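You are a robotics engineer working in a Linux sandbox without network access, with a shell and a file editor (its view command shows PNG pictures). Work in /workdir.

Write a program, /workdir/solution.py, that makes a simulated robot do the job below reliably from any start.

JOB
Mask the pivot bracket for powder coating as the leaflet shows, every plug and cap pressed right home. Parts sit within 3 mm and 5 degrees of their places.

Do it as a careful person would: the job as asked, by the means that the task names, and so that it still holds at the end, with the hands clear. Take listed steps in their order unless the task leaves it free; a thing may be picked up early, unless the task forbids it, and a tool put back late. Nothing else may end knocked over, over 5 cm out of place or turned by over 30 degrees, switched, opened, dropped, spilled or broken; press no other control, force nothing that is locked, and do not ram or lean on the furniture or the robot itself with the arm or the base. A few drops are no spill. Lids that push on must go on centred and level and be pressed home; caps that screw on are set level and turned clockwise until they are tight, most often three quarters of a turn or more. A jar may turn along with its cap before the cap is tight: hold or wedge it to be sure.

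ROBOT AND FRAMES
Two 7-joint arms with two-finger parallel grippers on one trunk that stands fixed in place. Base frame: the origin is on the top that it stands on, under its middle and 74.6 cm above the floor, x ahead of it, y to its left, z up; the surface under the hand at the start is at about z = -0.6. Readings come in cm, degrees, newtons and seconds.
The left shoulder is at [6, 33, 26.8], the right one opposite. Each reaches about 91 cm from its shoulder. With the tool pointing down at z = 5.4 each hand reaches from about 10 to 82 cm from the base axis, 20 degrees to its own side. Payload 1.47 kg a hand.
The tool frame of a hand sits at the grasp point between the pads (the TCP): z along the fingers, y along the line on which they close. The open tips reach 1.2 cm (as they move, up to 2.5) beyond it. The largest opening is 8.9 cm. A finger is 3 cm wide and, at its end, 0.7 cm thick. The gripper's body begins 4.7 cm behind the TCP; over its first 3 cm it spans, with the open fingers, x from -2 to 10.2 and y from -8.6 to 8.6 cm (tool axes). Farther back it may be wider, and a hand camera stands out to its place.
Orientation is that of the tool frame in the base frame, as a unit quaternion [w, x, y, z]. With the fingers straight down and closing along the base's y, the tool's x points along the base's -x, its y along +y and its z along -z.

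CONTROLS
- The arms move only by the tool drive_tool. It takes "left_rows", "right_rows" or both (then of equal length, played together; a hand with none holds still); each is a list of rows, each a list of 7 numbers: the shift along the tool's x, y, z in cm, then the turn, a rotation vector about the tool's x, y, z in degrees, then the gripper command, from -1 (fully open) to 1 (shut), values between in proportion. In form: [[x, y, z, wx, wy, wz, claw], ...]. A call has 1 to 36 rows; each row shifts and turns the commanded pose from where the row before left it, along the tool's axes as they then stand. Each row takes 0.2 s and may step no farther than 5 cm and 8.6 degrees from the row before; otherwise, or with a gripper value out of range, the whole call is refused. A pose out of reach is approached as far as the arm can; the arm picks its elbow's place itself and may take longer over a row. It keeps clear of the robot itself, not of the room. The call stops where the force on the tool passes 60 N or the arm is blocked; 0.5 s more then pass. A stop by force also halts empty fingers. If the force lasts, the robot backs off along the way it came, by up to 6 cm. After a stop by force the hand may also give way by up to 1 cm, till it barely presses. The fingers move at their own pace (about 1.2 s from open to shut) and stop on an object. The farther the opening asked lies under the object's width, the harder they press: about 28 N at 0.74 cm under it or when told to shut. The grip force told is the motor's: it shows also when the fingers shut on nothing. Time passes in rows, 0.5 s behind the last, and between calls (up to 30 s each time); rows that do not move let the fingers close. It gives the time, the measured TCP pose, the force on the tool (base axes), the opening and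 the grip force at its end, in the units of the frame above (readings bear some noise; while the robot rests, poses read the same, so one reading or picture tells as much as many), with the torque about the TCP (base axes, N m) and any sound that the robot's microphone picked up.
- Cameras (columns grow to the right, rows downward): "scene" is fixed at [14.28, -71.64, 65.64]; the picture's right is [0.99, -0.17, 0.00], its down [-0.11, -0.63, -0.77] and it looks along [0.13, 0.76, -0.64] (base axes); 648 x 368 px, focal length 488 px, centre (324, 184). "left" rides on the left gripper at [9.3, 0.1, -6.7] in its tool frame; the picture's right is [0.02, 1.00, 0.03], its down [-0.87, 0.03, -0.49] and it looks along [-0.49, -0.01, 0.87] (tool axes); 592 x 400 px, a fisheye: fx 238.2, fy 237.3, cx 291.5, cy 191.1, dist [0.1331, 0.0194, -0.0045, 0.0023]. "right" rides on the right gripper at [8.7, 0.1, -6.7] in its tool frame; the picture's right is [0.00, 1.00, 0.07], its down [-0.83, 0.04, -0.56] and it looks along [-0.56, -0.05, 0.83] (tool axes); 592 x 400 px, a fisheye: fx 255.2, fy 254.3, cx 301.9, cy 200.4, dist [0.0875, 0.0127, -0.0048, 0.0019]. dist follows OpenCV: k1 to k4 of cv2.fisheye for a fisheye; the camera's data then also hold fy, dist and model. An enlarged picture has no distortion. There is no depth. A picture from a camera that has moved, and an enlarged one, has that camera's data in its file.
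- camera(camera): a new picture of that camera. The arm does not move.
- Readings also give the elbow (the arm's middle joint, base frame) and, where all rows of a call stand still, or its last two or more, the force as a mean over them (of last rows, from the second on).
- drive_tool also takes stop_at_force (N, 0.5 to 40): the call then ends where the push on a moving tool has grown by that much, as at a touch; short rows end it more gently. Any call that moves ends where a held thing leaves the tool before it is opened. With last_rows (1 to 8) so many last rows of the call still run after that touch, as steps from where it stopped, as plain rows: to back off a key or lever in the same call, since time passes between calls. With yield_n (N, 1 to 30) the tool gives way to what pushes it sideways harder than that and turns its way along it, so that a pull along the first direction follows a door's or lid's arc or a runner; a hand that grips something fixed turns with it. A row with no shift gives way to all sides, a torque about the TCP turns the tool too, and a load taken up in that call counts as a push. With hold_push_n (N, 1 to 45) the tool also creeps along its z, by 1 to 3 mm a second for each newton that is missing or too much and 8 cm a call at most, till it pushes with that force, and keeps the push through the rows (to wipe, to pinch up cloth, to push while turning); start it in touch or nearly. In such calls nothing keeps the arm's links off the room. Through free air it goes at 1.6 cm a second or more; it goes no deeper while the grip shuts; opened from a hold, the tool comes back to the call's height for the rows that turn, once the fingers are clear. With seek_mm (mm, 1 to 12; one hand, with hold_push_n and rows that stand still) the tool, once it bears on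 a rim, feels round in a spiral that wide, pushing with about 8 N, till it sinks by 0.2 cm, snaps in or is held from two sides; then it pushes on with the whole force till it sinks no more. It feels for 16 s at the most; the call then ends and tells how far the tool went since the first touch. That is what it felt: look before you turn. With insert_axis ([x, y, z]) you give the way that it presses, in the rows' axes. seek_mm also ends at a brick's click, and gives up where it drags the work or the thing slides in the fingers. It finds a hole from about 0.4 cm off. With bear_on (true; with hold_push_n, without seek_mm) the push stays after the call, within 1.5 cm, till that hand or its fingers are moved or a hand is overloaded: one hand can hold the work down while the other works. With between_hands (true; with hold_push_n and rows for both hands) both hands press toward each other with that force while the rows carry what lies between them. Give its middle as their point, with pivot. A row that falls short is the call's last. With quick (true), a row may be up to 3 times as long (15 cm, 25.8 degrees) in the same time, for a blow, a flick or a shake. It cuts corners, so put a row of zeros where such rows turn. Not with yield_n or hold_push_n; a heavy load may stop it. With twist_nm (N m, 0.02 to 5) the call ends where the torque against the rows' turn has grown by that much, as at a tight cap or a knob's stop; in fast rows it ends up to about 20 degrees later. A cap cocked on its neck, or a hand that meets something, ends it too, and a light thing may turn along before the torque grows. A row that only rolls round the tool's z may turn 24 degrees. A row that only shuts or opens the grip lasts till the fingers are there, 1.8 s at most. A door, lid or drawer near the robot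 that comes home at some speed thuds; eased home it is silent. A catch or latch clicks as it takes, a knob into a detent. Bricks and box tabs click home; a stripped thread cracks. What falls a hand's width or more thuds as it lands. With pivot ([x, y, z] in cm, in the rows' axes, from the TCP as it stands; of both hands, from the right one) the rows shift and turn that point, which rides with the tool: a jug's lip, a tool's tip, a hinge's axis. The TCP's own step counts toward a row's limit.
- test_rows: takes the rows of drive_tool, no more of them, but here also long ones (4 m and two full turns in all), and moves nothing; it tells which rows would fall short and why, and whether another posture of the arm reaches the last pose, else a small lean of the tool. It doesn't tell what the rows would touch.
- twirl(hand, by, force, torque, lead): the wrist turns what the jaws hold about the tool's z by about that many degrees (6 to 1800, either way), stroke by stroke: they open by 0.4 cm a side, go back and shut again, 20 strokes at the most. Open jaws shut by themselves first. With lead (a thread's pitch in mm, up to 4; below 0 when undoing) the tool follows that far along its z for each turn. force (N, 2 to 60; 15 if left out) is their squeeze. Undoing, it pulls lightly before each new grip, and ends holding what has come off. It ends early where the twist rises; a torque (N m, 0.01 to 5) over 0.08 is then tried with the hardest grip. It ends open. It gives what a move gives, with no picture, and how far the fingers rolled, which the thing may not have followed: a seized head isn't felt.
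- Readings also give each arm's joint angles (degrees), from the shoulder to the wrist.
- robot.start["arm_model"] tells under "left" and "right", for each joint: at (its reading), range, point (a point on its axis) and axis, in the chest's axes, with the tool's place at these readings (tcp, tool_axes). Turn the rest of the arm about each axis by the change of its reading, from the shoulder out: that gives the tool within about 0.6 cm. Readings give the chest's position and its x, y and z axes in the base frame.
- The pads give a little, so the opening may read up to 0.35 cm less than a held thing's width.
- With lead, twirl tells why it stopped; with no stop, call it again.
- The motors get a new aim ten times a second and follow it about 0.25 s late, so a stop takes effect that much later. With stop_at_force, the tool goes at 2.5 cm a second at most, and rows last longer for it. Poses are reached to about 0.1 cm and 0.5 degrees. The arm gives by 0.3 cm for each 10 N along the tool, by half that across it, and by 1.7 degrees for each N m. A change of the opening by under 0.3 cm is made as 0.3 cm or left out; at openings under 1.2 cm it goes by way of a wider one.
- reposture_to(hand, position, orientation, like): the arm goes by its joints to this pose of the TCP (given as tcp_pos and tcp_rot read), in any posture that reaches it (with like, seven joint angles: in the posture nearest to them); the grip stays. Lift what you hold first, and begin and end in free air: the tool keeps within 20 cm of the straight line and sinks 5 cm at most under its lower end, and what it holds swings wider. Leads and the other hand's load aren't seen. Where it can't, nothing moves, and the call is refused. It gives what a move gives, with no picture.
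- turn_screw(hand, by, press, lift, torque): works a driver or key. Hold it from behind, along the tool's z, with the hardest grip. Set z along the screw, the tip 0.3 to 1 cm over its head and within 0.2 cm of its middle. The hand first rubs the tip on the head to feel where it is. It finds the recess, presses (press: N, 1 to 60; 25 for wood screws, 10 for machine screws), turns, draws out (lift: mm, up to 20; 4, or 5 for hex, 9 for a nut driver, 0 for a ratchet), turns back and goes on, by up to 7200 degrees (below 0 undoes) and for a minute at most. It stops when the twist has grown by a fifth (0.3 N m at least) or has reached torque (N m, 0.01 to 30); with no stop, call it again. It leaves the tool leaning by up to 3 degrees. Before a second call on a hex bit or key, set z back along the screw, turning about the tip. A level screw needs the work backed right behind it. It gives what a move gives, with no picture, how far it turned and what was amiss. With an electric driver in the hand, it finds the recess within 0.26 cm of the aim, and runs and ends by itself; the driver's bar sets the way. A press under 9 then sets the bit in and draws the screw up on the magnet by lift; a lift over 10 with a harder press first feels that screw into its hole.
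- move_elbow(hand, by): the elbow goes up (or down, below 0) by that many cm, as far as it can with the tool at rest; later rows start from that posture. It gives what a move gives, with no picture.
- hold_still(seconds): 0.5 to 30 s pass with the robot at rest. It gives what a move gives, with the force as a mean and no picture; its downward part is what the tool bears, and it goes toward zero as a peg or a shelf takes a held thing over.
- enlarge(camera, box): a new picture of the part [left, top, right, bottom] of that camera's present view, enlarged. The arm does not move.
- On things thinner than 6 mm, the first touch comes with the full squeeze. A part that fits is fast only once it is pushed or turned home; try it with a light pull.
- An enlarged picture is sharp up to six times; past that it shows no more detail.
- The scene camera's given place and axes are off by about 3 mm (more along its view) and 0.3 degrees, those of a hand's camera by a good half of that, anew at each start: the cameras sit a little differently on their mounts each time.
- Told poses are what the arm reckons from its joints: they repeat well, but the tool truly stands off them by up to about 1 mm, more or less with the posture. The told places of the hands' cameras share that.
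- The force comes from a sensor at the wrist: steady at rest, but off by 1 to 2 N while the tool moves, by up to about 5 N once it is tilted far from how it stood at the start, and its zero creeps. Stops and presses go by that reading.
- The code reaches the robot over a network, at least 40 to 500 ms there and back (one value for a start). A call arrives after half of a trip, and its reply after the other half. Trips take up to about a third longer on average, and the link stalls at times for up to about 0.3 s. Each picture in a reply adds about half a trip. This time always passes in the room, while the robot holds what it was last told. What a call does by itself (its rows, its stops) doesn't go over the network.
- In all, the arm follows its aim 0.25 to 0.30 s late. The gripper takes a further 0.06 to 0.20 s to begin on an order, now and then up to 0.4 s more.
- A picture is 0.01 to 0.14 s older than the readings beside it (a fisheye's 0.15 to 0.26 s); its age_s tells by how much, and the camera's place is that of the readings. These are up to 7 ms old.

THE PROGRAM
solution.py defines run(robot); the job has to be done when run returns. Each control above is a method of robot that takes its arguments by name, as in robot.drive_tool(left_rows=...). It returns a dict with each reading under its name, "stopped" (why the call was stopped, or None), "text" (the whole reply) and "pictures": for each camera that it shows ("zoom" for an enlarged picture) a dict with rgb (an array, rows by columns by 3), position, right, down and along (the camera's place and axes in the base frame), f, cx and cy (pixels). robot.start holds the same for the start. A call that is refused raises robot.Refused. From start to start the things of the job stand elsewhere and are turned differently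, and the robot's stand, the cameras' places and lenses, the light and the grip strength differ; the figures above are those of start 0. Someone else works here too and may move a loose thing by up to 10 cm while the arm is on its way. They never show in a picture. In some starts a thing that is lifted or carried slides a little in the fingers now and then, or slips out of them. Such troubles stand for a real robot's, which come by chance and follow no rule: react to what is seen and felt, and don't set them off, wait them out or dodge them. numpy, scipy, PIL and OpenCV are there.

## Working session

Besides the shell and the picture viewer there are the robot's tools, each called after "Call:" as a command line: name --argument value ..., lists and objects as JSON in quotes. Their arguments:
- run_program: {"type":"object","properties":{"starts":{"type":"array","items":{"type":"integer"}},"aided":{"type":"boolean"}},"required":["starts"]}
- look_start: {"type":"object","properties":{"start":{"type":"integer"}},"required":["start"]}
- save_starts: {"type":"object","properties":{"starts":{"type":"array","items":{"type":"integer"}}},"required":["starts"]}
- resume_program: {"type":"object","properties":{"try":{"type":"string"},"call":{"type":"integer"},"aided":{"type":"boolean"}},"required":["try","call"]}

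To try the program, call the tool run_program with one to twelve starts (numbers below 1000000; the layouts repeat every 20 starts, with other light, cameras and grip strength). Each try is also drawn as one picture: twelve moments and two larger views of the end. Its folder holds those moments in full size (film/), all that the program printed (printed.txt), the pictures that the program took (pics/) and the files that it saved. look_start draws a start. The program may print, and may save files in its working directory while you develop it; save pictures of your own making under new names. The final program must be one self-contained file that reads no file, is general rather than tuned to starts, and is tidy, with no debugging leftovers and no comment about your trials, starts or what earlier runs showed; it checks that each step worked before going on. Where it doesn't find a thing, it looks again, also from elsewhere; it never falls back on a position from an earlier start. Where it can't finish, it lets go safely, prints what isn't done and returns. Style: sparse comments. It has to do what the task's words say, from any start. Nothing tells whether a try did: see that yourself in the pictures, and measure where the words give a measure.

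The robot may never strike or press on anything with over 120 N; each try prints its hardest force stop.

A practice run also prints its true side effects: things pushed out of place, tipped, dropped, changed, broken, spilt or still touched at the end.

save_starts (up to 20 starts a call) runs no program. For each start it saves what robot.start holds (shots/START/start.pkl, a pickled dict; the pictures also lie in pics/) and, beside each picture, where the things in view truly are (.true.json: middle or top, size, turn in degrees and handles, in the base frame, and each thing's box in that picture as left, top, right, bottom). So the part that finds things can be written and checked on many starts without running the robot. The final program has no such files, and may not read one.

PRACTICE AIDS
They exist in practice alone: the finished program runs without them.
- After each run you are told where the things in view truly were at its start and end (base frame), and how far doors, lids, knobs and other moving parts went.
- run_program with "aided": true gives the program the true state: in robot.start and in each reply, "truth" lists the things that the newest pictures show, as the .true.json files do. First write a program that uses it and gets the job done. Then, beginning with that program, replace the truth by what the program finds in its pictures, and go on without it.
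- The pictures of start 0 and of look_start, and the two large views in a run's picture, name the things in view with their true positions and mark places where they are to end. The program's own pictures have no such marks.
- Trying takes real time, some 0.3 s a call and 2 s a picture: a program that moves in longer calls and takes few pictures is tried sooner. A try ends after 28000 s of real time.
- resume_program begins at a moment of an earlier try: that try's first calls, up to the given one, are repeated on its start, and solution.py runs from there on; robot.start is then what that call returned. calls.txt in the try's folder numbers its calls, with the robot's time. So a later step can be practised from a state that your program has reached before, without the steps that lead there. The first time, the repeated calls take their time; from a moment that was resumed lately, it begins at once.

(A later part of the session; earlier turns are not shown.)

```bash
cd /workdir && cut -c1-260 runs/014_start4/out.txt | head -130
```

```text
  29 cal <F [ 36.24 -11.04   2.28] 2.3> [-0.04  0.03  0.07 -0.21  0.04  0.13]
  63 cal <F [ 36.18 -10.87   2.23] 2.4> [-0.1  -0.04 -0.14 -0.13 -0.11 -0.07]
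  63 stock (<F [21.5  11.78 -0.17] 3.9> <F [ 25.81 -42.41  -0.17] 258.8>) <F [ 51.51 -20.76  -0.17] -4.2> <F [64.06 38.34 -0.17] -16.2> [2, 1, 5, 4, 2] 9s
  63 FIT <medium plug [27.31  6.7   2.13] tilt 0 h 144 s0.88>
  80  looked left [2, 1, 5, 4, 2] 2s
  80  plan seat <medium plug [27.49  6.58  2.18] tilt 0 h 65 s0.79> true-est [-0.19  0.12 -0.08] tilt 0 -> (2.33 <H 1.6 2.5> ([28.53  7.18  4.81] 210 60)) 1s
  95  picked [-1.68 -0.    2.35] lean -60 w 1.52 18.0 true-est [ 0.04  0.05 -0.08] tilt 0
  99  inspect <side port [1.1 9.6]> yaw -178 tilt -30 dheld [-0.05 -0.04 -0.06] dlean -0.0 s0.47 dframe [0.02 0.04 0.02] w 1.56 18.4 true-est [ 0.07  0.13 -0.01] tilt 90
 108   push 17 False 0.53/2 0.49/7 0.37/12 0.06/11 0.06/16 0.05/17 lat [-0.04 -0.01 -0.08] 2N
 113    ! ['heard: snap']  F [-35.   -2.8   0.5]
 113   push 46 True 0.81/24 0.77/27 0.71/32 0.66/36 0.29/36 lat [-0.01  0.03 -0.03] 1N
 119  seated [ 0.03 -0.09  0.02] 1 s0.91 true-est [-0.04  0.06  0.05] tilt 91
 126   push 12 False 0.39/6 0.36/13 lat [ 0.    0.05 -0.06] 5N
 128  PRESSED <side port [1.1 9.6]> true-est [-0.04  0.06  0.05] tilt 90
 128 FIT <medium plug [27.08 12.08  2.18] tilt 0 h 87 s0.73>
 133  looked left [1, 1, 5, 4, 2] 2s
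 133  plan seat <medium plug [26.87 12.05  2.18] tilt 0 h 45 s0.75> true-est [ 0.03  0.15 -0.08] tilt 0 -> (2.32 <H 1.6 2.5> ([27.47 13.09  4.81] 240 60)) 0s
 148  picked [-1.69 -0.    2.35] lean -60 w 1.52 17.5 true-est [-0.08 -0.04 -0.01] tilt 0
 153  inspect <side port [ 1.1 -9.6]> yaw -178 tilt -30 dheld [ 0.02 -0.03  0.02] dlean 0.1 s0.47 dframe [ 0.05  0.08 -0.02] w 1.56 19.1 true-est [ 0.02  0.07 -0.03] tilt 90
 163   push 17 False 0.55/2 0.45/7 0.43/9 0.36/12 0.33/14 0.07/15 0.06/19 lat [-0.04 -0.02 -0.08] 3N
 168    ! ['heard: snap']  F [-29.4  -5.   -0.6]
 168   push 46 True 0.82/21 0.76/25 0.74/27 0.69/31 0.33/30 lat [-0.01  0.07 -0.03] 4N
 174  seated [-0.05 -0.05 -0.02] 0 s0.94 true-est [-0.08  0.    0.02] tilt 90
 183   push 12 False 0.37/5 0.36/8 0.35/12 0.34/15 lat [ 0.   -0.02 -0.02] 2N
 185  PRESSED <side port [ 1.1 -9.6]> true-est [-0.08  0.    0.02] tilt 90
 185 FIT <large plug [36.01 30.45  1.58] tilt 0 h -66 s0.41>
 192  looked left [0, 1, 5, 4, 2] 1s
 192  plan seat <large plug [36.02 30.5   1.58] tilt 0 h -18 s0.89> true-est [-0.12  0.   -0.08] tilt 0 -> (0.09 <H 2.0 2.9> ([36.02 30.5   4.07] 285 0)) 0s
 206  picked [ 0.04 -0.    2.43] lean 0 w 1.91 19.9 true-est [-0.06 -0.05 -0.07] tilt 0
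 212  inspect <middle bore [0. 0.]> yaw -180 tilt -0 dheld [ 0.02 -0.03  0.02] dlean -0.3 s0.62 dframe [ 0.08 -0.03 -0.05] w 2.0 21.2 true-est [-0.04  0.15 -0.04] tilt 0
 219   push 17 False 0.43/2 0.35/7 0.30/9 0.09/7 -0.02/15 lat [-0.05  0.02  0.  ] 3N
 225    ! ['heard: snap']  F [ 0.7 -1.5 30.3]
 225   push 46 True 0.75/20 0.71/23 0.66/28 0.61/32 0.16/30 lat [ 0.    0.04 -0.  ] 2N
 231  seated [ 0.08 -0.08 -0.04] 0 s0.92 true-est [-0.06  0.07 -0.13] tilt 0
 238   push 12 False 0.42/7 0.41/13 lat [-0.03  0.05 -0.  ] 5N
 240  PRESSED <middle bore [0. 0.]> true-est [-0.06  0.07 -0.13] tilt 0
 240 FIT <small plug [21.81  6.16  2.18] tilt 0 h -108 s0.90>
 244  looked left [0, 0, 5, 4, 2] 2s
 244  plan seat <small plug [21.88  6.19  2.18] tilt 0 h 36 s0.93> true-est [-0.08  0.11 -0.08] tilt 0 -> (0.03 <H 1.3 2.2> ([21.88  6.19  4.67] 225 0)) 0s
 255  picked [ 0.   -0.    2.49] lean 0 w 1.24 21.1 true-est [-0.13  0.02 -0.02] tilt 0
 258  inspect <hole [-5.  0.]> yaw -135 tilt -0 dheld [ 0.04 -0.01  0.05] dlean -0.2 s0.74 dframe [-0.03  0.    0.01] w 1.24 21.3 true-est [-0.01  0.1   0.04] tilt 0
 265   push 17 False 0.45/2 0.36/7 0.26/13 -0.02/11 lat [ 0.02  0.09 -0.  ] 1N
 270    ! ['heard: snap']  F [ 4.  -4.1 28.5]
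 270   push 46 True 0.75/18 0.69/23 0.66/28 0.59/33 0.14/29 lat [-0.04  0.06 -0.  ] 6N
 275  seated [-0.06  0.03 -0.24] 0 s0.96 true-est [-0.17  0.02 -0.07] tilt 0
 282   push 12 False 0.40/6 0.39/14 lat [-0.03 -0.05  0.  ] 3N
 284  PRESSED <hole [-5.  0.]> true-est [-0.07  0.02 -0.07] tilt 0
 284 FIT <small plug [21.49 11.67  2.18] tilt 0 h 95 s0.92>
 288  looked left [0, 0, 4, 4, 2] 2s
 288  plan seat <small plug [21.53 11.69  2.18] tilt 0 h 66 s0.95> true-est [-0.13  0.11 -0.08] tilt 0 -> (0.03 <H 1.3 2.2> ([21.53 11.69  4.67] 240 0)) 0s
 301  picked [ 0.01 -0.    2.45] lean 0 w 1.24 20.7 true-est [ 0.01  0.1  -0.12] tilt 0
 304  inspect <hole [ -4.6 -10. ]> yaw -135 tilt -0 dheld [ 0.04 -0.03  0.05] dlean -0.5 s0.74 dframe [ 0.06 -0.   -0.  ] w 1.29 20.8 true-est [ 0.05  0.1  -0.05] tilt 0
 312   push 17 False 0.48/2 0.39/7 0.35/11 0.25/13 0.01/15 lat [ 0.03  0.09 -0.  ] 2N
 317    ! ['heard: snap']  F [ 2.3 -2.1 28.3]
 317   push 46 True 0.78/18 0.74/23 0.69/27 0.65/32 0.20/28 lat [ 0.03  0.07 -0.  ] 3N
 323  seated [-0.08  0.05 -0.16] 0 s0.96 true-est [-0.12  0.16 -0.08] tilt 0
 330   push 12 False 0.37/7 0.37/10 0.37/15 lat [-0.01 -0.    0.  ] 0N
 332  PRESSED <hole [ -4.6 -10. ]> true-est [-0.12  0.16 -0.08] tilt 0
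 332 FIT <small plug [21.15 17.18  2.18] tilt 0 h 84 s0.93>
 339  looked left [0, 0, 3, 4, 2] 1s
 339  plan seat <small plug [21.15 17.2   2.18] tilt 0 h 68 s0.96> true-est [-0.15  0.   -0.08] tilt 0 -> (0.14 <H 1.3 2.2> ([20.98 17.1   4.76] 210 10)) 0s
 354  picked [-0.7  -0.    2.54] lean -10 w 1.24 20.5 true-est [-0.17  0.01 -0.02] tilt 0
 357  inspect <hole [-4.6 10. ]> yaw -150 tilt 10 dheld [ 0.03 -0.04  0.03] dlean 0.5 s0.73 dframe [0.05 0.07 0.02] w 1.29 20.8 true-est [-0.08  0.13 -0.07] tilt 0
 364   push 17 False 0.35/7 0.26/12 0.03/11 lat [-0.01 -0.02 -0.  ] 5N
 368    ! ['heard: snap']  F [ 3.4 -4.9 26.5]
 368   push 46 True 0.78/19 0.69/26 0.65/32 0.22/27 lat [0.02 0.03 0.  ] 6N
 374  seated [ 0.14 -0.12  0.01] 1 s0.89 true-est [ 0.04  0.1  -0.07] tilt 0
 380   push 12 False 0.46/10 0.46/20 lat [0.06 0.06 0.  ] 7N
 382  PRESSED <hole [-4.6 10. ]> true-est [ 0.04 -0.   -0.07] tilt 0
 382 FIT <small plug [16.07 11.32  2.18] tilt 0 h -174 s0.94>
 386  looked left [0, 0, 2, 4, 2] 1s
 386  plan seat <small plug [15.89 11.37  2.18] tilt 0 h 85 s0.88> true-est [ 0.01  0.03 -0.08] tilt 0 -> (0.73 <H 1.3 2.2> ([15.89 11.37  4.67] 225 0)) 0s
 399  picked [-0.04  0.    2.45] lean 0 w 1.24 20.7 true-est [-0.12  0.09 -0.05] tilt 0
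 403  inspect <hole [5.2 4.5]> yaw -135 tilt -0 dheld [-0.01 -0.06 -0.01] dlean -0.1 s0.78 dframe [0.02 0.05 0.03] w 1.24 20.3 true-est [-0.15  0.12 -0.04] tilt 0
 412   push 17 False 0.47/5 0.42/9 0.31/13 0.06/12 0.06/16 0.02/20 lat [-0.02 -0.03  0.  ] 1N
 416    ! ['heard: snap']  F [ 2.7 -2.3 30.4]
 416   push 46 True 0.77/25 0.73/29 0.71/32 0.29/30 lat [-0.01  0.05 -0.  ] 4N
 422  seated [ 0.06 -0.04 -0.04] 0 s0.97 true-est [-0.    0.01 -0.05] tilt 0
 430   push 12 False 0.50/7 0.50/11 0.49/17 lat [ 0.01  0.04 -0.  ] 2N
 431  PRESSED <hole [5.2 4.5]> true-est [-0.    0.01 -0.05] tilt 0
 431 FIT <small plug [15.48 16.85  2.18] tilt 0 h 113 s0.88>
 436  looked left [0, 0, 1, 4, 2] 1s
 436  plan seat <small plug [15.6  16.79  2.18] tilt 0 h 74 s0.95> true-est [-0.1   0.01 -0.08] tilt 0 -> (0.94 <H 1.3 2.2> ([15.54 16.98  4.76] 285 -10)) 0s
 449  picked [0.62 0.   2.54] lean 10 w 1.24 21.1 true-est [-0.06  0.08 -0.09] tilt 1
 453  inspect <hole [ 5.2 -4.5]> yaw -135 tilt -10 dheld [ 0.01 -0.03  0.02] dlean -0.1 s0.82 dframe [0.06 0.12 0.03] w 1.29 21.6 true-est [-0.    0.09 -0.11] tilt 0
 462   push 17 False 0.46/4 0.42/8 0.38/11 0.30/15 0.04/15 lat [-0.01 -0.03  0.  ] 4N
 467    ! ['heard: snap']  F [ 1.3 -4.8 30.1]
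 467   push 46 True 0.84/20 0.79/26 0.76/29 0.71/34 0.27/30 lat [-0.02  0.05  0.  ] 5N
 473  seated [ 0.11 -0.09  0.09] 1 s0.96 true-est [-0.   -0.03 -0.04] tilt 1
 480   push 12 False 0.54/5 0.53/10 0.52/14 lat [ 0.04  0.06 -0.  ] 1N
 482  PRESSED <hole [ 5.2 -4.5]> true-est [-0.    0.07 -0.04] tilt 0
 482 FIT <thin cap [ 28.65 -41.7    3.02] tilt 0 h 137 s0.96>
 492  looked right [0, 0, 0, 4, 2] 1s
 492  plan seat <thin cap [ 28.66 -41.63   3.01] tilt 0 h -40 s0.91> true-est [-0.06 -0.07 -0.01] tilt 0 -> (0.37 <H 1.3 2.2> ([ 28.66 -41.23   5.31] 90 10)) 2s
 508  picked [-0.8  -0.    2.15] lean -10 w 1.15 9.5 true-est [-0.   -0.04  0.02] tilt 0
 513  inspect <stud [0. 5.]> yaw 180 tilt 10 dheld [-0.02 -0.1  -0.01] dlean -0.6 s0.46 dframe [ 0.15 -0.03  0.04] w 1.15 9.5 true-est [-0.04  0.06 -0.  ] tilt 0
 519   push 17 False 1.07/5 1.06/11 1.06/20 lat [-0.01  0.02 -0.  ] 4N
 521  inspect <stud [0. 5.]> yaw 180 tilt 10 dheld [-0.01  0.09 -0.01] dlean -1.6 s0.62 dframe [-0.05 -0.09 -0.01] w 1.31 15.5 true-est [-0.    0.04  0.07] tilt 0
 527   push 17 False 1.06/4 1.06/12 1.06/17 lat [-0.03  0.01 -0.  ] 3N
 530  inspect <stud [0. 5.]> yaw 180 tilt 10 dheld [0.03 0.03 0.03] dlean -0.6 s0.64 dframe [-0.01 -0.06  0.  ] w 1.31 15.7 true-est [ 0.   -0.05  0.02] tilt 0
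 537   push 17 False 1.05/3 1.02/13 0.31/3 -0.09/3 lat [ 0.09 -0.05  0.02] 2N
 542  seated [0.05 0.07 1.04] 2 s0.92 true-est [ 0.02 -0.07  1.09] tilt 0
 551    ! ['heard: snap']  F [ 0.   3.3 10.3]
 551   push 50 True 1.17/6 1.06/9 0.63/7 0.49/10 lat [ 0.06 -0.03 -0.  ] 3N
 552   push 12 False 0.47/20 lat [ 0.06  0.01 -0.  ] 3N
 554  PRESSED <stud [0. 5.]> true-est [-0.08 -0.07 -0.01] tilt 0
 554 FIT <thin cap [ 24.83 -41.19   3.01] tilt 0 h -156 s0.93>
 560  looked right [0, 0, 0, 3, 2] 2s
 560  plan seat <thin cap [ 24.86 -41.22   3.01] tilt 0 h -54 s0.92> true-est [-0.06  0.02 -0.01] tilt 0 -> (0.19 <H 1.3 2.2> ([ 25.55 -40.82   4.86] 30 -10)) 1s
 574  picked [-0.49  0.    1.92] lean 10 w 1.15 8.6 true-est [-0.13 -0.04  0.02] tilt 0
 580  inspect <stud [ 0. -5.]> yaw 150 tilt -10 dheld [-0.04 -0.09 -0.03] dlean -0.5 s0.41 dframe [ 0.09 -0.04 -0.  ] w 1.15 8.6 true-est [0.06 0.09 0.01] tilt 0
 587   push 17 False 1.16/6 1.16/13 1.15/21 lat [ 0.02  0.02 -0.  ] 4N
 589  inspect <stud [ 0. -5.]> yaw 150 tilt -10 dheld [0.01 0.07 0.02] dlean -1.2 s0.39 dframe [ 0.06 -0.03  0.  ] w 1.31 14.9 true-est [ 0.07 -0.04  0.04] tilt 0
 595   push 17 False 1.13/5 1.13/14 1.12/22 lat [ 0.01  0.04 -0.  ] 5N
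 597  inspect <stud [ 0. -5.]> yaw 150 tilt -10 dheld [-0.02  0.06 -0.01] dlean -2.0 s0.45 dframe [ 0.06 -0.02 -0.  ] w 1.31 14.8 true-est [ 0.01 -0.04  0.05] tilt 0
 603   push 17 False 1.11/4 1.11/14 1.11/18 lat [-0.02  0.1   0.  ] 2N
 606  inspect <stud [ 0. -5.]> yaw 150 tilt -10 dheld [-0.01 -0.02  0.01] dlean -1.8 s0.52 dframe [ 0.07 -0.07 -0.  ] w 1.31 14.4 true-est [ 0.   -0.02  0.  ] tilt 0
 608  inspect <stud [ 0. -5.]> yaw 165 tilt -4 dheld [-0.02  0.01 -0.02] dlean -0.5 s0.62 dframe [ 0.04 -0.05 -0.  ] w 1.31 15.8 true-est [-0.03 -0.05 -0.02] tilt 5
 614   push 17 False 1.18/6 1.17/14 1.16/18 lat [-0.    0.07  0.  ] 1N
 616  inspect <stud [ 0. -5.]> yaw 165 tilt -4 dheld [ 0.01 -0.01  0.01] dlean -0.3 s0.59 dframe [ 0.08 -0.05  0.  ] w 1.31 14.8 true-est [ 0.01 -0.06  0.01] tilt 5
 624   push 17 False 1.08/3 1.08/11 1.08/16 1.11/23 lat [-0.06  0.04  0.01] 2N
 626 MISS in insert : the part does not go on | [ 35.67 -15.86   8.96] 165.00000000000003 -4.255652703645232 [  -1.6  -14.1   34.9  156.1    8.7   32.8 -139.7] 1.31 15.0 ['insert']
 640  laid <thin cap [ 42.01 -52.02   1.29] tilt 0 h -156 s0.00>
 640 FIT <thin cap [ 42.01 -52.02   1.29] tilt 0 h -156 s0.00>
 644  looked right [0, 0, 0, 3, 2] 1s
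 644  plan seat <thin cap [ 42.19 -52.     1.21] tilt 0 h -13 s0.80> true-est [-0.09 -0.   -0.01] tilt 0 -> (0.70 <H 1.3 2.2> ([ 42.19 -52.     2.82] 45 0)) 1s
 658  picked [ 0.01 -0.    1.64] lean -0 w 1.13 9.3 true-est [-0.08 -0.05  0.1 ] tilt 0
 663  inspect <stud [-4.8  5. ]> yaw 135 tilt 0 dheld [-0.1  -0.12 -0.08] dlean -0.6 s0.44 dframe [-0.08 -0.04 -0.  ] w 1.13 9.7 true-est [ 0.07  0.06 -0.01] tilt 0
 668   push 17 False 1.11/4 1.10/18 lat [ 0.01  0.13 -0.  ] 8N
 670  inspect <stud [-4.8  5. ]> yaw 135 tilt 0 dheld [-0.01  0.13 -0.01] dlean -0.8 s0.49 dframe [-0.07 -0.02 -0.  ] w 1.29 14.8 true-est [-0.07  0.03  0.03] tilt 0
```

```bash
cd /workdir && wc -l src/*.py dev/exp.py && cat src/a_base.py
```

```text
  328 src/a_base.py
  217 src/b_scene.py
  282 src/c_parts.py
  151 src/d_bench.py
  221 src/e_plan.py
  361 src/f_job.py
   60 dev/exp.py
 1620 total
"""Masks the pivot bracket: finds every plug and cap, sets it on its seat and presses it home.

Lengths are in cm, angles in degrees, forces in newtons. A hand's pose is its TCP, the heading of
its camera side (yaw) and its lean (tilt; above zero with the camera side up).
"""
import cv2
import numpy as np
from scipy import ndimage
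from scipy.spatial.transform import Rotation

X, Y, Z = np.eye(3)
TIP = 2.48
PAD = 1.6
WIDE_OPEN = 8.9
SIDEWAYS_GIVE = 0.035


def unit(v):
    v = np.asarray(v, float)
    return v / (np.linalg.norm(v, axis=-1, keepdims=True) + 1e-12)


def turn(vector):
    return Rotation.from_rotvec(np.radians(vector)).as_matrix()


def heading(v):
    return float(np.degrees(np.arctan2(v[1], v[0])))


def level(yaw):
    return np.array([np.cos(np.radians(yaw)), np.sin(np.radians(yaw)), 0.0])


def wrap(angle):
    return (angle + 180) % 360 - 180


def between(a, b):
    return float(np.degrees(np.arccos(np.clip(unit(a) @ unit(b), -1, 1))))


def tool_axes(yaw, tilt):
    return turn(Z * yaw) @ turn(-Y * tilt) @ np.diag([1.0, -1.0, -1.0])


def crosses_box(points, eye, low, high):
    """Whether the line of sight from each point to the eye passes through a box."""
    way = eye - points
    way = np.where(np.abs(way) < 1e-9, 1e-9, way)
    a, b = (np.array(low) - points) / way, (np.array(high) - points) / way
    return np.maximum(np.minimum(a, b).max(-1), 0) < np.minimum(np.maximum(a, b).min(-1), 1)


class View:
    """A picture of a hand camera, with the hand's pose and opening when it was taken."""

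    def __init__(self, picture, tcp, tool, opening, mount):
        self.rgb = picture.get('rgb')
        self.told_eye = np.array(picture['position'], float)
        self.told_axes = np.array([picture['right'], picture['down'], picture['along']], float).T
        self.focal = np.array([picture['f'], picture.get('fy', picture['f'])], float)
        self.centre = np.array([picture['cx'], picture['cy']], float)
        self.dist = picture['dist'] if picture.get('model') == 'fisheye' else None
        self.tcp, self.tool, self.opening = tcp, tool, opening
        self.correct(mount)

    def correct(self, mount):
        self.eye = self.told_eye + self.told_axes @ mount[:3]
        self.axes = self.told_axes @ turn(mount[3:])

    def project(self, points):
        q = (np.asarray(points, float) - self.eye) @ self.axes
        if self.dist is None:
            gain = 1 / np.maximum(q[..., 2], 1e-3)
        else:
            r = np.hypot(q[..., 0], q[..., 1]) + 1e-9
            t = np.arctan2(r, q[..., 2])
            gain = t * np.polyval([*self.dist[::-1], 1], t * t) / r
        return self.centre + self.focal * q[..., :2] * gain[..., None]

    def ray(self, pixel):
        return unit(self.axes @ np.append((np.asarray(pixel) - self.centre) / self.focal, 1))

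    def at_height(self, pixel, z):
        ray = self.ray(pixel)
        return self.eye + ray * (z - self.eye[2]) / min(ray[2], -1e-3)

    def pixels_per_cm(self, point):
        return self.focal[0] / max((point - self.eye) @ self.axes[:, 2], 1.0)

    def shows(self, points, margin=0.25):
        """Whether points lie inside the picture and aren't hidden by the hand itself."""
        points = np.asarray(points, float)
        uv = self.project(points)
        seen = ((uv > 3) & (uv < np.array(self.rgb.shape[1::-1]) - 4)).all(-1)
        local, eye = (points - self.tcp) @ self.tool, (self.eye - self.tcp) @ self.tool
        gap, side = self.opening / 2 - margin, PAD + margin
        tip = TIP - 1.3 * (self.opening / WIDE_OPEN) ** 2 + margin
        for low, high in (([-side, gap, -5], [side, gap + 1.4 + 2 * margin, tip]),
                          ([-side, -gap - 1.4 - 2 * margin, -5], [side, -gap, tip]),
                          ([-side, gap, -9], [side, gap + 5, tip - 4]),
                          ([-side, -gap - 5, -9], [side, -gap, tip - 4]),
                          ([-3, -5.5, -30], [3.2, 5.5, -4.3])):
            seen &= ~crosses_box(local, eye, low, high)
        return seen


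class Miss(Exception):
    """A step did not work."""


class Arm:
    def __init__(self, robot, side):
        self.robot, self.side = robot, side
        self.sign = 1 if side == 'left' else -1
        self.model = {k: np.array(v) for k, v in robot.start['arm_model'][side].items()}
        self.chest = np.array(robot.start['chest position'])
        self.shoulder = self.chest + self.model['point'][0]
        self.claw = -1.0
        self.mount = np.zeros(6)
        self.read(robot.start)
        self.resync()
        lens = robot.start['pictures'][side]
        lens = dict(lens, position=(lens['position'] - self.tcp) @ self.axes,
                    **{k: lens[k] @ self.axes for k in ('right', 'down', 'along')})
        self.lens = View(lens, np.zeros(3), np.eye(3), WIDE_OPEN, self.mount)

    def read(self, reply):
        w, x, y, z = reply[self.side + '_tcp_rot']
        self.axes = Rotation.from_quat([x, y, z, w]).as_matrix()
        self.tcp = np.array(reply[self.side + '_tcp_pos'], float)
        self.force = np.array(reply.get(self.side + '_mean force', reply[self.side + '_ft_force']), float)
        self.joints = np.array(reply[self.side + '_joint angles'], float)
        self.opening = reply[self.side + '_gripper_width']
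        self.squeeze = reply[self.side + '_grasp_force']
        self.reply = reply

    def bearing(self, point):
        return heading(point - self.shoulder)

    def unwound(self, point, yaw):
        """The same heading, counted so that the wrist needn't pass its end stop."""
        return self.bearing(point) + wrap(yaw - self.bearing(point))

    def chain(self, joints):
        """Points on the joints' axes, those axes, and the tool's pose at these joint angles."""
        m = self.model
        steps = turn(m['axis'] * (joints - m['at'])[:, None])
        rot, shift, points, axes = np.eye(3), self.chest.copy(), [], []
        for step, point, axis in zip(steps, m['point'], m['axis']):
            points.append(rot @ point + shift)
            axes.append(rot @ axis)
            shift = shift + rot @ (point - step @ point)
            rot = rot @ step
        return np.array(points), np.array(axes), rot @ m['tcp'] + shift, rot @ m['tool_axes'].T

    def posture(self, tcp, yaw, tilt):
        """Joint angles with the elbow up for a pose, and how far they stay from their ends."""
        joints = np.array([-self.sign * self.bearing(tcp), 0, 0, 125, 0, 55,
                           self.sign * (yaw - self.bearing(tcp))], float)
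        low, high = self.model['range'].T
        for k in range(30):
            points, axes, at, rot = self.chain(joints)
            goal = tool_axes(yaw, tilt * min(1, k / 15))
            error = np.r_[tcp - at, 20 * Rotation.from_matrix(goal @ rot.T).as_rotvec()]
            jac = np.c_[np.cross(axes, at - points), 20 * axes].T
            inverse = jac.T @ np.linalg.inv(jac @ jac.T + np.eye(6))
            wish = np.clip(joints, low + 25, high - 25) - joints
            wish[2] -= 0.3 * joints[2]
            step = np.degrees(inverse @ error) + (np.eye(7) - inverse @ jac) @ wish * 0.5 * (k < 26)
            joints += step / max(1, np.abs(step).max() / 20)
        slack = np.minimum(joints - low, high - joints).min()
        return joints, slack if np.linalg.norm(error) < 0.3 else -90

    def drive(self, rows, **options):
        """Plays rows and tells why the call was stopped, if it was."""
        rows = [[float(v) for v in row] + [self.claw] for row in rows]
        self.read(self.robot.drive_tool(**{self.side + '_rows': rows}, **options))
        return self.reply['stopped']

    def resync(self):
        self.aim, self.aim_axes = self.tcp.copy(), self.axes.copy()
        self.yaw = self.unwound(self.tcp, heading(np.cross(Z, self.axes[:, 1])))
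        self.yaw += 360 * round((self.bearing(self.tcp) + self.sign * self.joints[6] - self.yaw) / 360)
        self.tilt = float(np.degrees(np.arcsin(self.axes[2, 0])))

    def path(self, poses, step, angle):
        """Steps of x, y, z, yaw and tilt from the present aim through (tcp, yaw, tilt) poses."""
        steps = [np.r_[self.aim, self.yaw, self.tilt]]
        for pose in poses:
            start = steps[-1]
            change = np.hstack(pose) - start
            count = int(np.ceil(max(np.linalg.norm(change[:3]) / step, np.linalg.norm(change[3:]) / angle) - 1e-6))
            steps += [start + change * k / count for k in range(1, count + 1)]
        return steps[1:] or steps

    def rows(self, path):
        skew = np.degrees(Rotation.from_matrix(tool_axes(self.yaw, self.tilt).T @ self.aim_axes).as_rotvec())
        path = [np.r_[self.aim, self.yaw, self.tilt]] * (int(np.linalg.norm(skew)) + 1 - len(path)) + path
        aim, axes, rows = self.aim, self.aim_axes, []
        for k, pose in enumerate(path, 1):
            new = tool_axes(*pose[3:]) @ turn(skew * (1 - k / len(path)))
            row = np.r_[(pose[:3] - aim) @ axes, np.degrees(Rotation.from_matrix(axes.T @ new).as_rotvec())]
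            aim, axes = pose[:3], new
            rows.append(row)
        return rows

    def can(self, poses):
        rows = [row.tolist() + [self.claw] for row in self.rows(self.path(poses, 12, 20))]
        try:
            return self.robot.test_rows(**{self.side + '_rows': rows})['text'].startswith('every row')
        except self.robot.Refused:
            return False

    def follow(self, poses, step=4.5, **options):
        """Goes through poses; tells why it was stopped, if it was."""
        rows = self.rows(self.path(poses, step, 7.5))
        for k in range(0, len(rows), 36):
            stopped = self.drive(rows[k:k + 36], **options)
            if stopped:
                self.resync()
                return stopped
        self.aim, self.yaw, self.tilt = poses[-1]
        self.aim_axes = tool_axes(self.yaw, self.tilt)
        return None

    def move(self, poses, step=4.5):
        """A move that ends in free air."""
        for _ in range(3):
            stopped = self.follow(poses, step)
            miss = np.linalg.norm(self.tcp - self.aim)
            skew = np.degrees(Rotation.from_matrix(self.axes.T @ self.aim_axes).magnitude())
            if not stopped and miss < 0.2 and skew < 0.8:
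                return
            self.resync()
            if stopped or miss > 2.5 or skew > 8:
                break
            poses = poses[-1:]
        if stopped or miss > 0.5 or skew > 2:
            raise Miss(stopped or 'a pose is out of reach')

    def shift(self, by, step=4.5):
        self.move([(self.aim + by, self.yaw, self.tilt)], step)

    def route(self, tcp, yaw, tilt, over):
        """Poses that rise to a height, cross over and come down on a pose."""
        tcp, yaw = np.asarray(tcp, float), self.unwound(tcp, yaw)
        start, end = np.append(self.aim[:2], max(self.aim[2], over)), np.append(tcp[:2], max(tcp[2], over))
        poses = [(start, self.yaw, self.tilt)]
        middle = (start + end) / 2 - self.shoulder * [1, 1, 0]
        reach = min(28, *(np.linalg.norm((p - self.shoulder)[:2]) for p in (start, end)))
        if np.linalg.norm(middle[:2]) < reach:
            middle[:2] = unit(middle[:2]) * reach
            poses.append((middle + self.shoulder * [1, 1, 0], (self.yaw + yaw) / 2, (self.tilt + tilt) / 2))
        return poses + [(end, yaw, tilt), (tcp, yaw, tilt)]

    def feel(self, goal):
        """Goes slowly to a point; tells whether it met something on the way."""
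        for _ in range(3):
            if self.follow([(self.aim + goal - self.tcp, self.yaw, self.tilt)], 0.3, stop_at_force=4):
                return True
            if np.linalg.norm(goal - self.tcp) < 0.06:
                break
        return False

    def push(self, goal, way, force, bias):
        """Pushes straight along a line, up to its goal, a force or a snap; tells whether it snapped.

        The arm bends aside under load, so each step aims off by as much as it is found to bend.
        """
        flat = np.eye(3) - np.outer(way, way)
        for _ in range(30):
            load, left = self.force - bias, (goal - self.tcp) @ way
            if -load @ way > force or left < 0.04:
                break
            step = min(0.35 if -load @ way < 42 else 0.2, left + 0.1)
            lead = (self.aim - self.tcp) @ way
            bend = flat @ (self.tcp - self.aim - SIDEWAYS_GIVE * load) * (1 + step * (lead > 0.25) / max(lead, 0.8))
            stopped = self.follow([(goal + way * (lead + step - left) - bend, self.yaw, self.tilt)], 0.25)
            if 'snap' in self.reply['text']:
                return True
            if stopped:
                break
        return False

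    def relax(self):
        self.follow([(self.tcp, self.yaw, self.tilt)], 0.8)

    def set_opening(self, width):
        self.claw = float(np.clip(1 - 2 * width / WIDE_OPEN, -1, 1))

    def grip(self, width):
        self.set_opening(width)
        self.drive(np.zeros((2, 6)))

    def snapshot(self):
        picture = self.robot.camera(camera=self.side)['pictures'][self.side]
        return View(picture, self.tcp, self.axes, self.opening, self.mount)

    def zoom(self, point, radius):
        """An enlarged picture of what lies within a radius of a point."""
        local = (point - self.tcp) @ self.axes
        size = np.array(self.lens.rgb.shape[1::-1])
        half = max(self.lens.focal[0] * np.arctan(radius / np.linalg.norm(local - self.lens.eye)), 30)
        middle = np.clip(self.lens.project(local), 20, size - 20)
        box = np.r_[np.maximum(middle - half, 0), np.minimum(middle + half, size)]
        picture = self.robot.enlarge(camera=self.side, box=[int(v) for v in box])['pictures']['zoom']
        return View(picture, self.tcp, self.axes, self.opening, self.mount)

    def viewpoint(self, point, yaw, tilt, distance):
        """The pose that shows a point clear of the fingers; at a tilt of 25 from straight above."""
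        sight = turn(-25 * Y) @ Z
        return point - tool_axes(yaw, tilt) @ (self.lens.eye + distance * sight), yaw, tilt

    def unwind(self):
        """Brings the elbow back up where it has drifted aside."""
        wanted = self.posture(self.aim, self.yaw, self.tilt)[0]
        if np.abs(wanted - self.joints).max() > 35:
            x, y, z, w = Rotation.from_matrix(self.aim_axes).as_quat().tolist()
            try:
                self.read(self.robot.reposture_to(hand=self.side, position=self.aim.tolist(),
                                                  orientation=[w, x, y, z], like=wanted.tolist()))
            except self.robot.Refused:
                self.read(self.robot.move_elbow(hand=self.side, by=20))
            self.resync()
```

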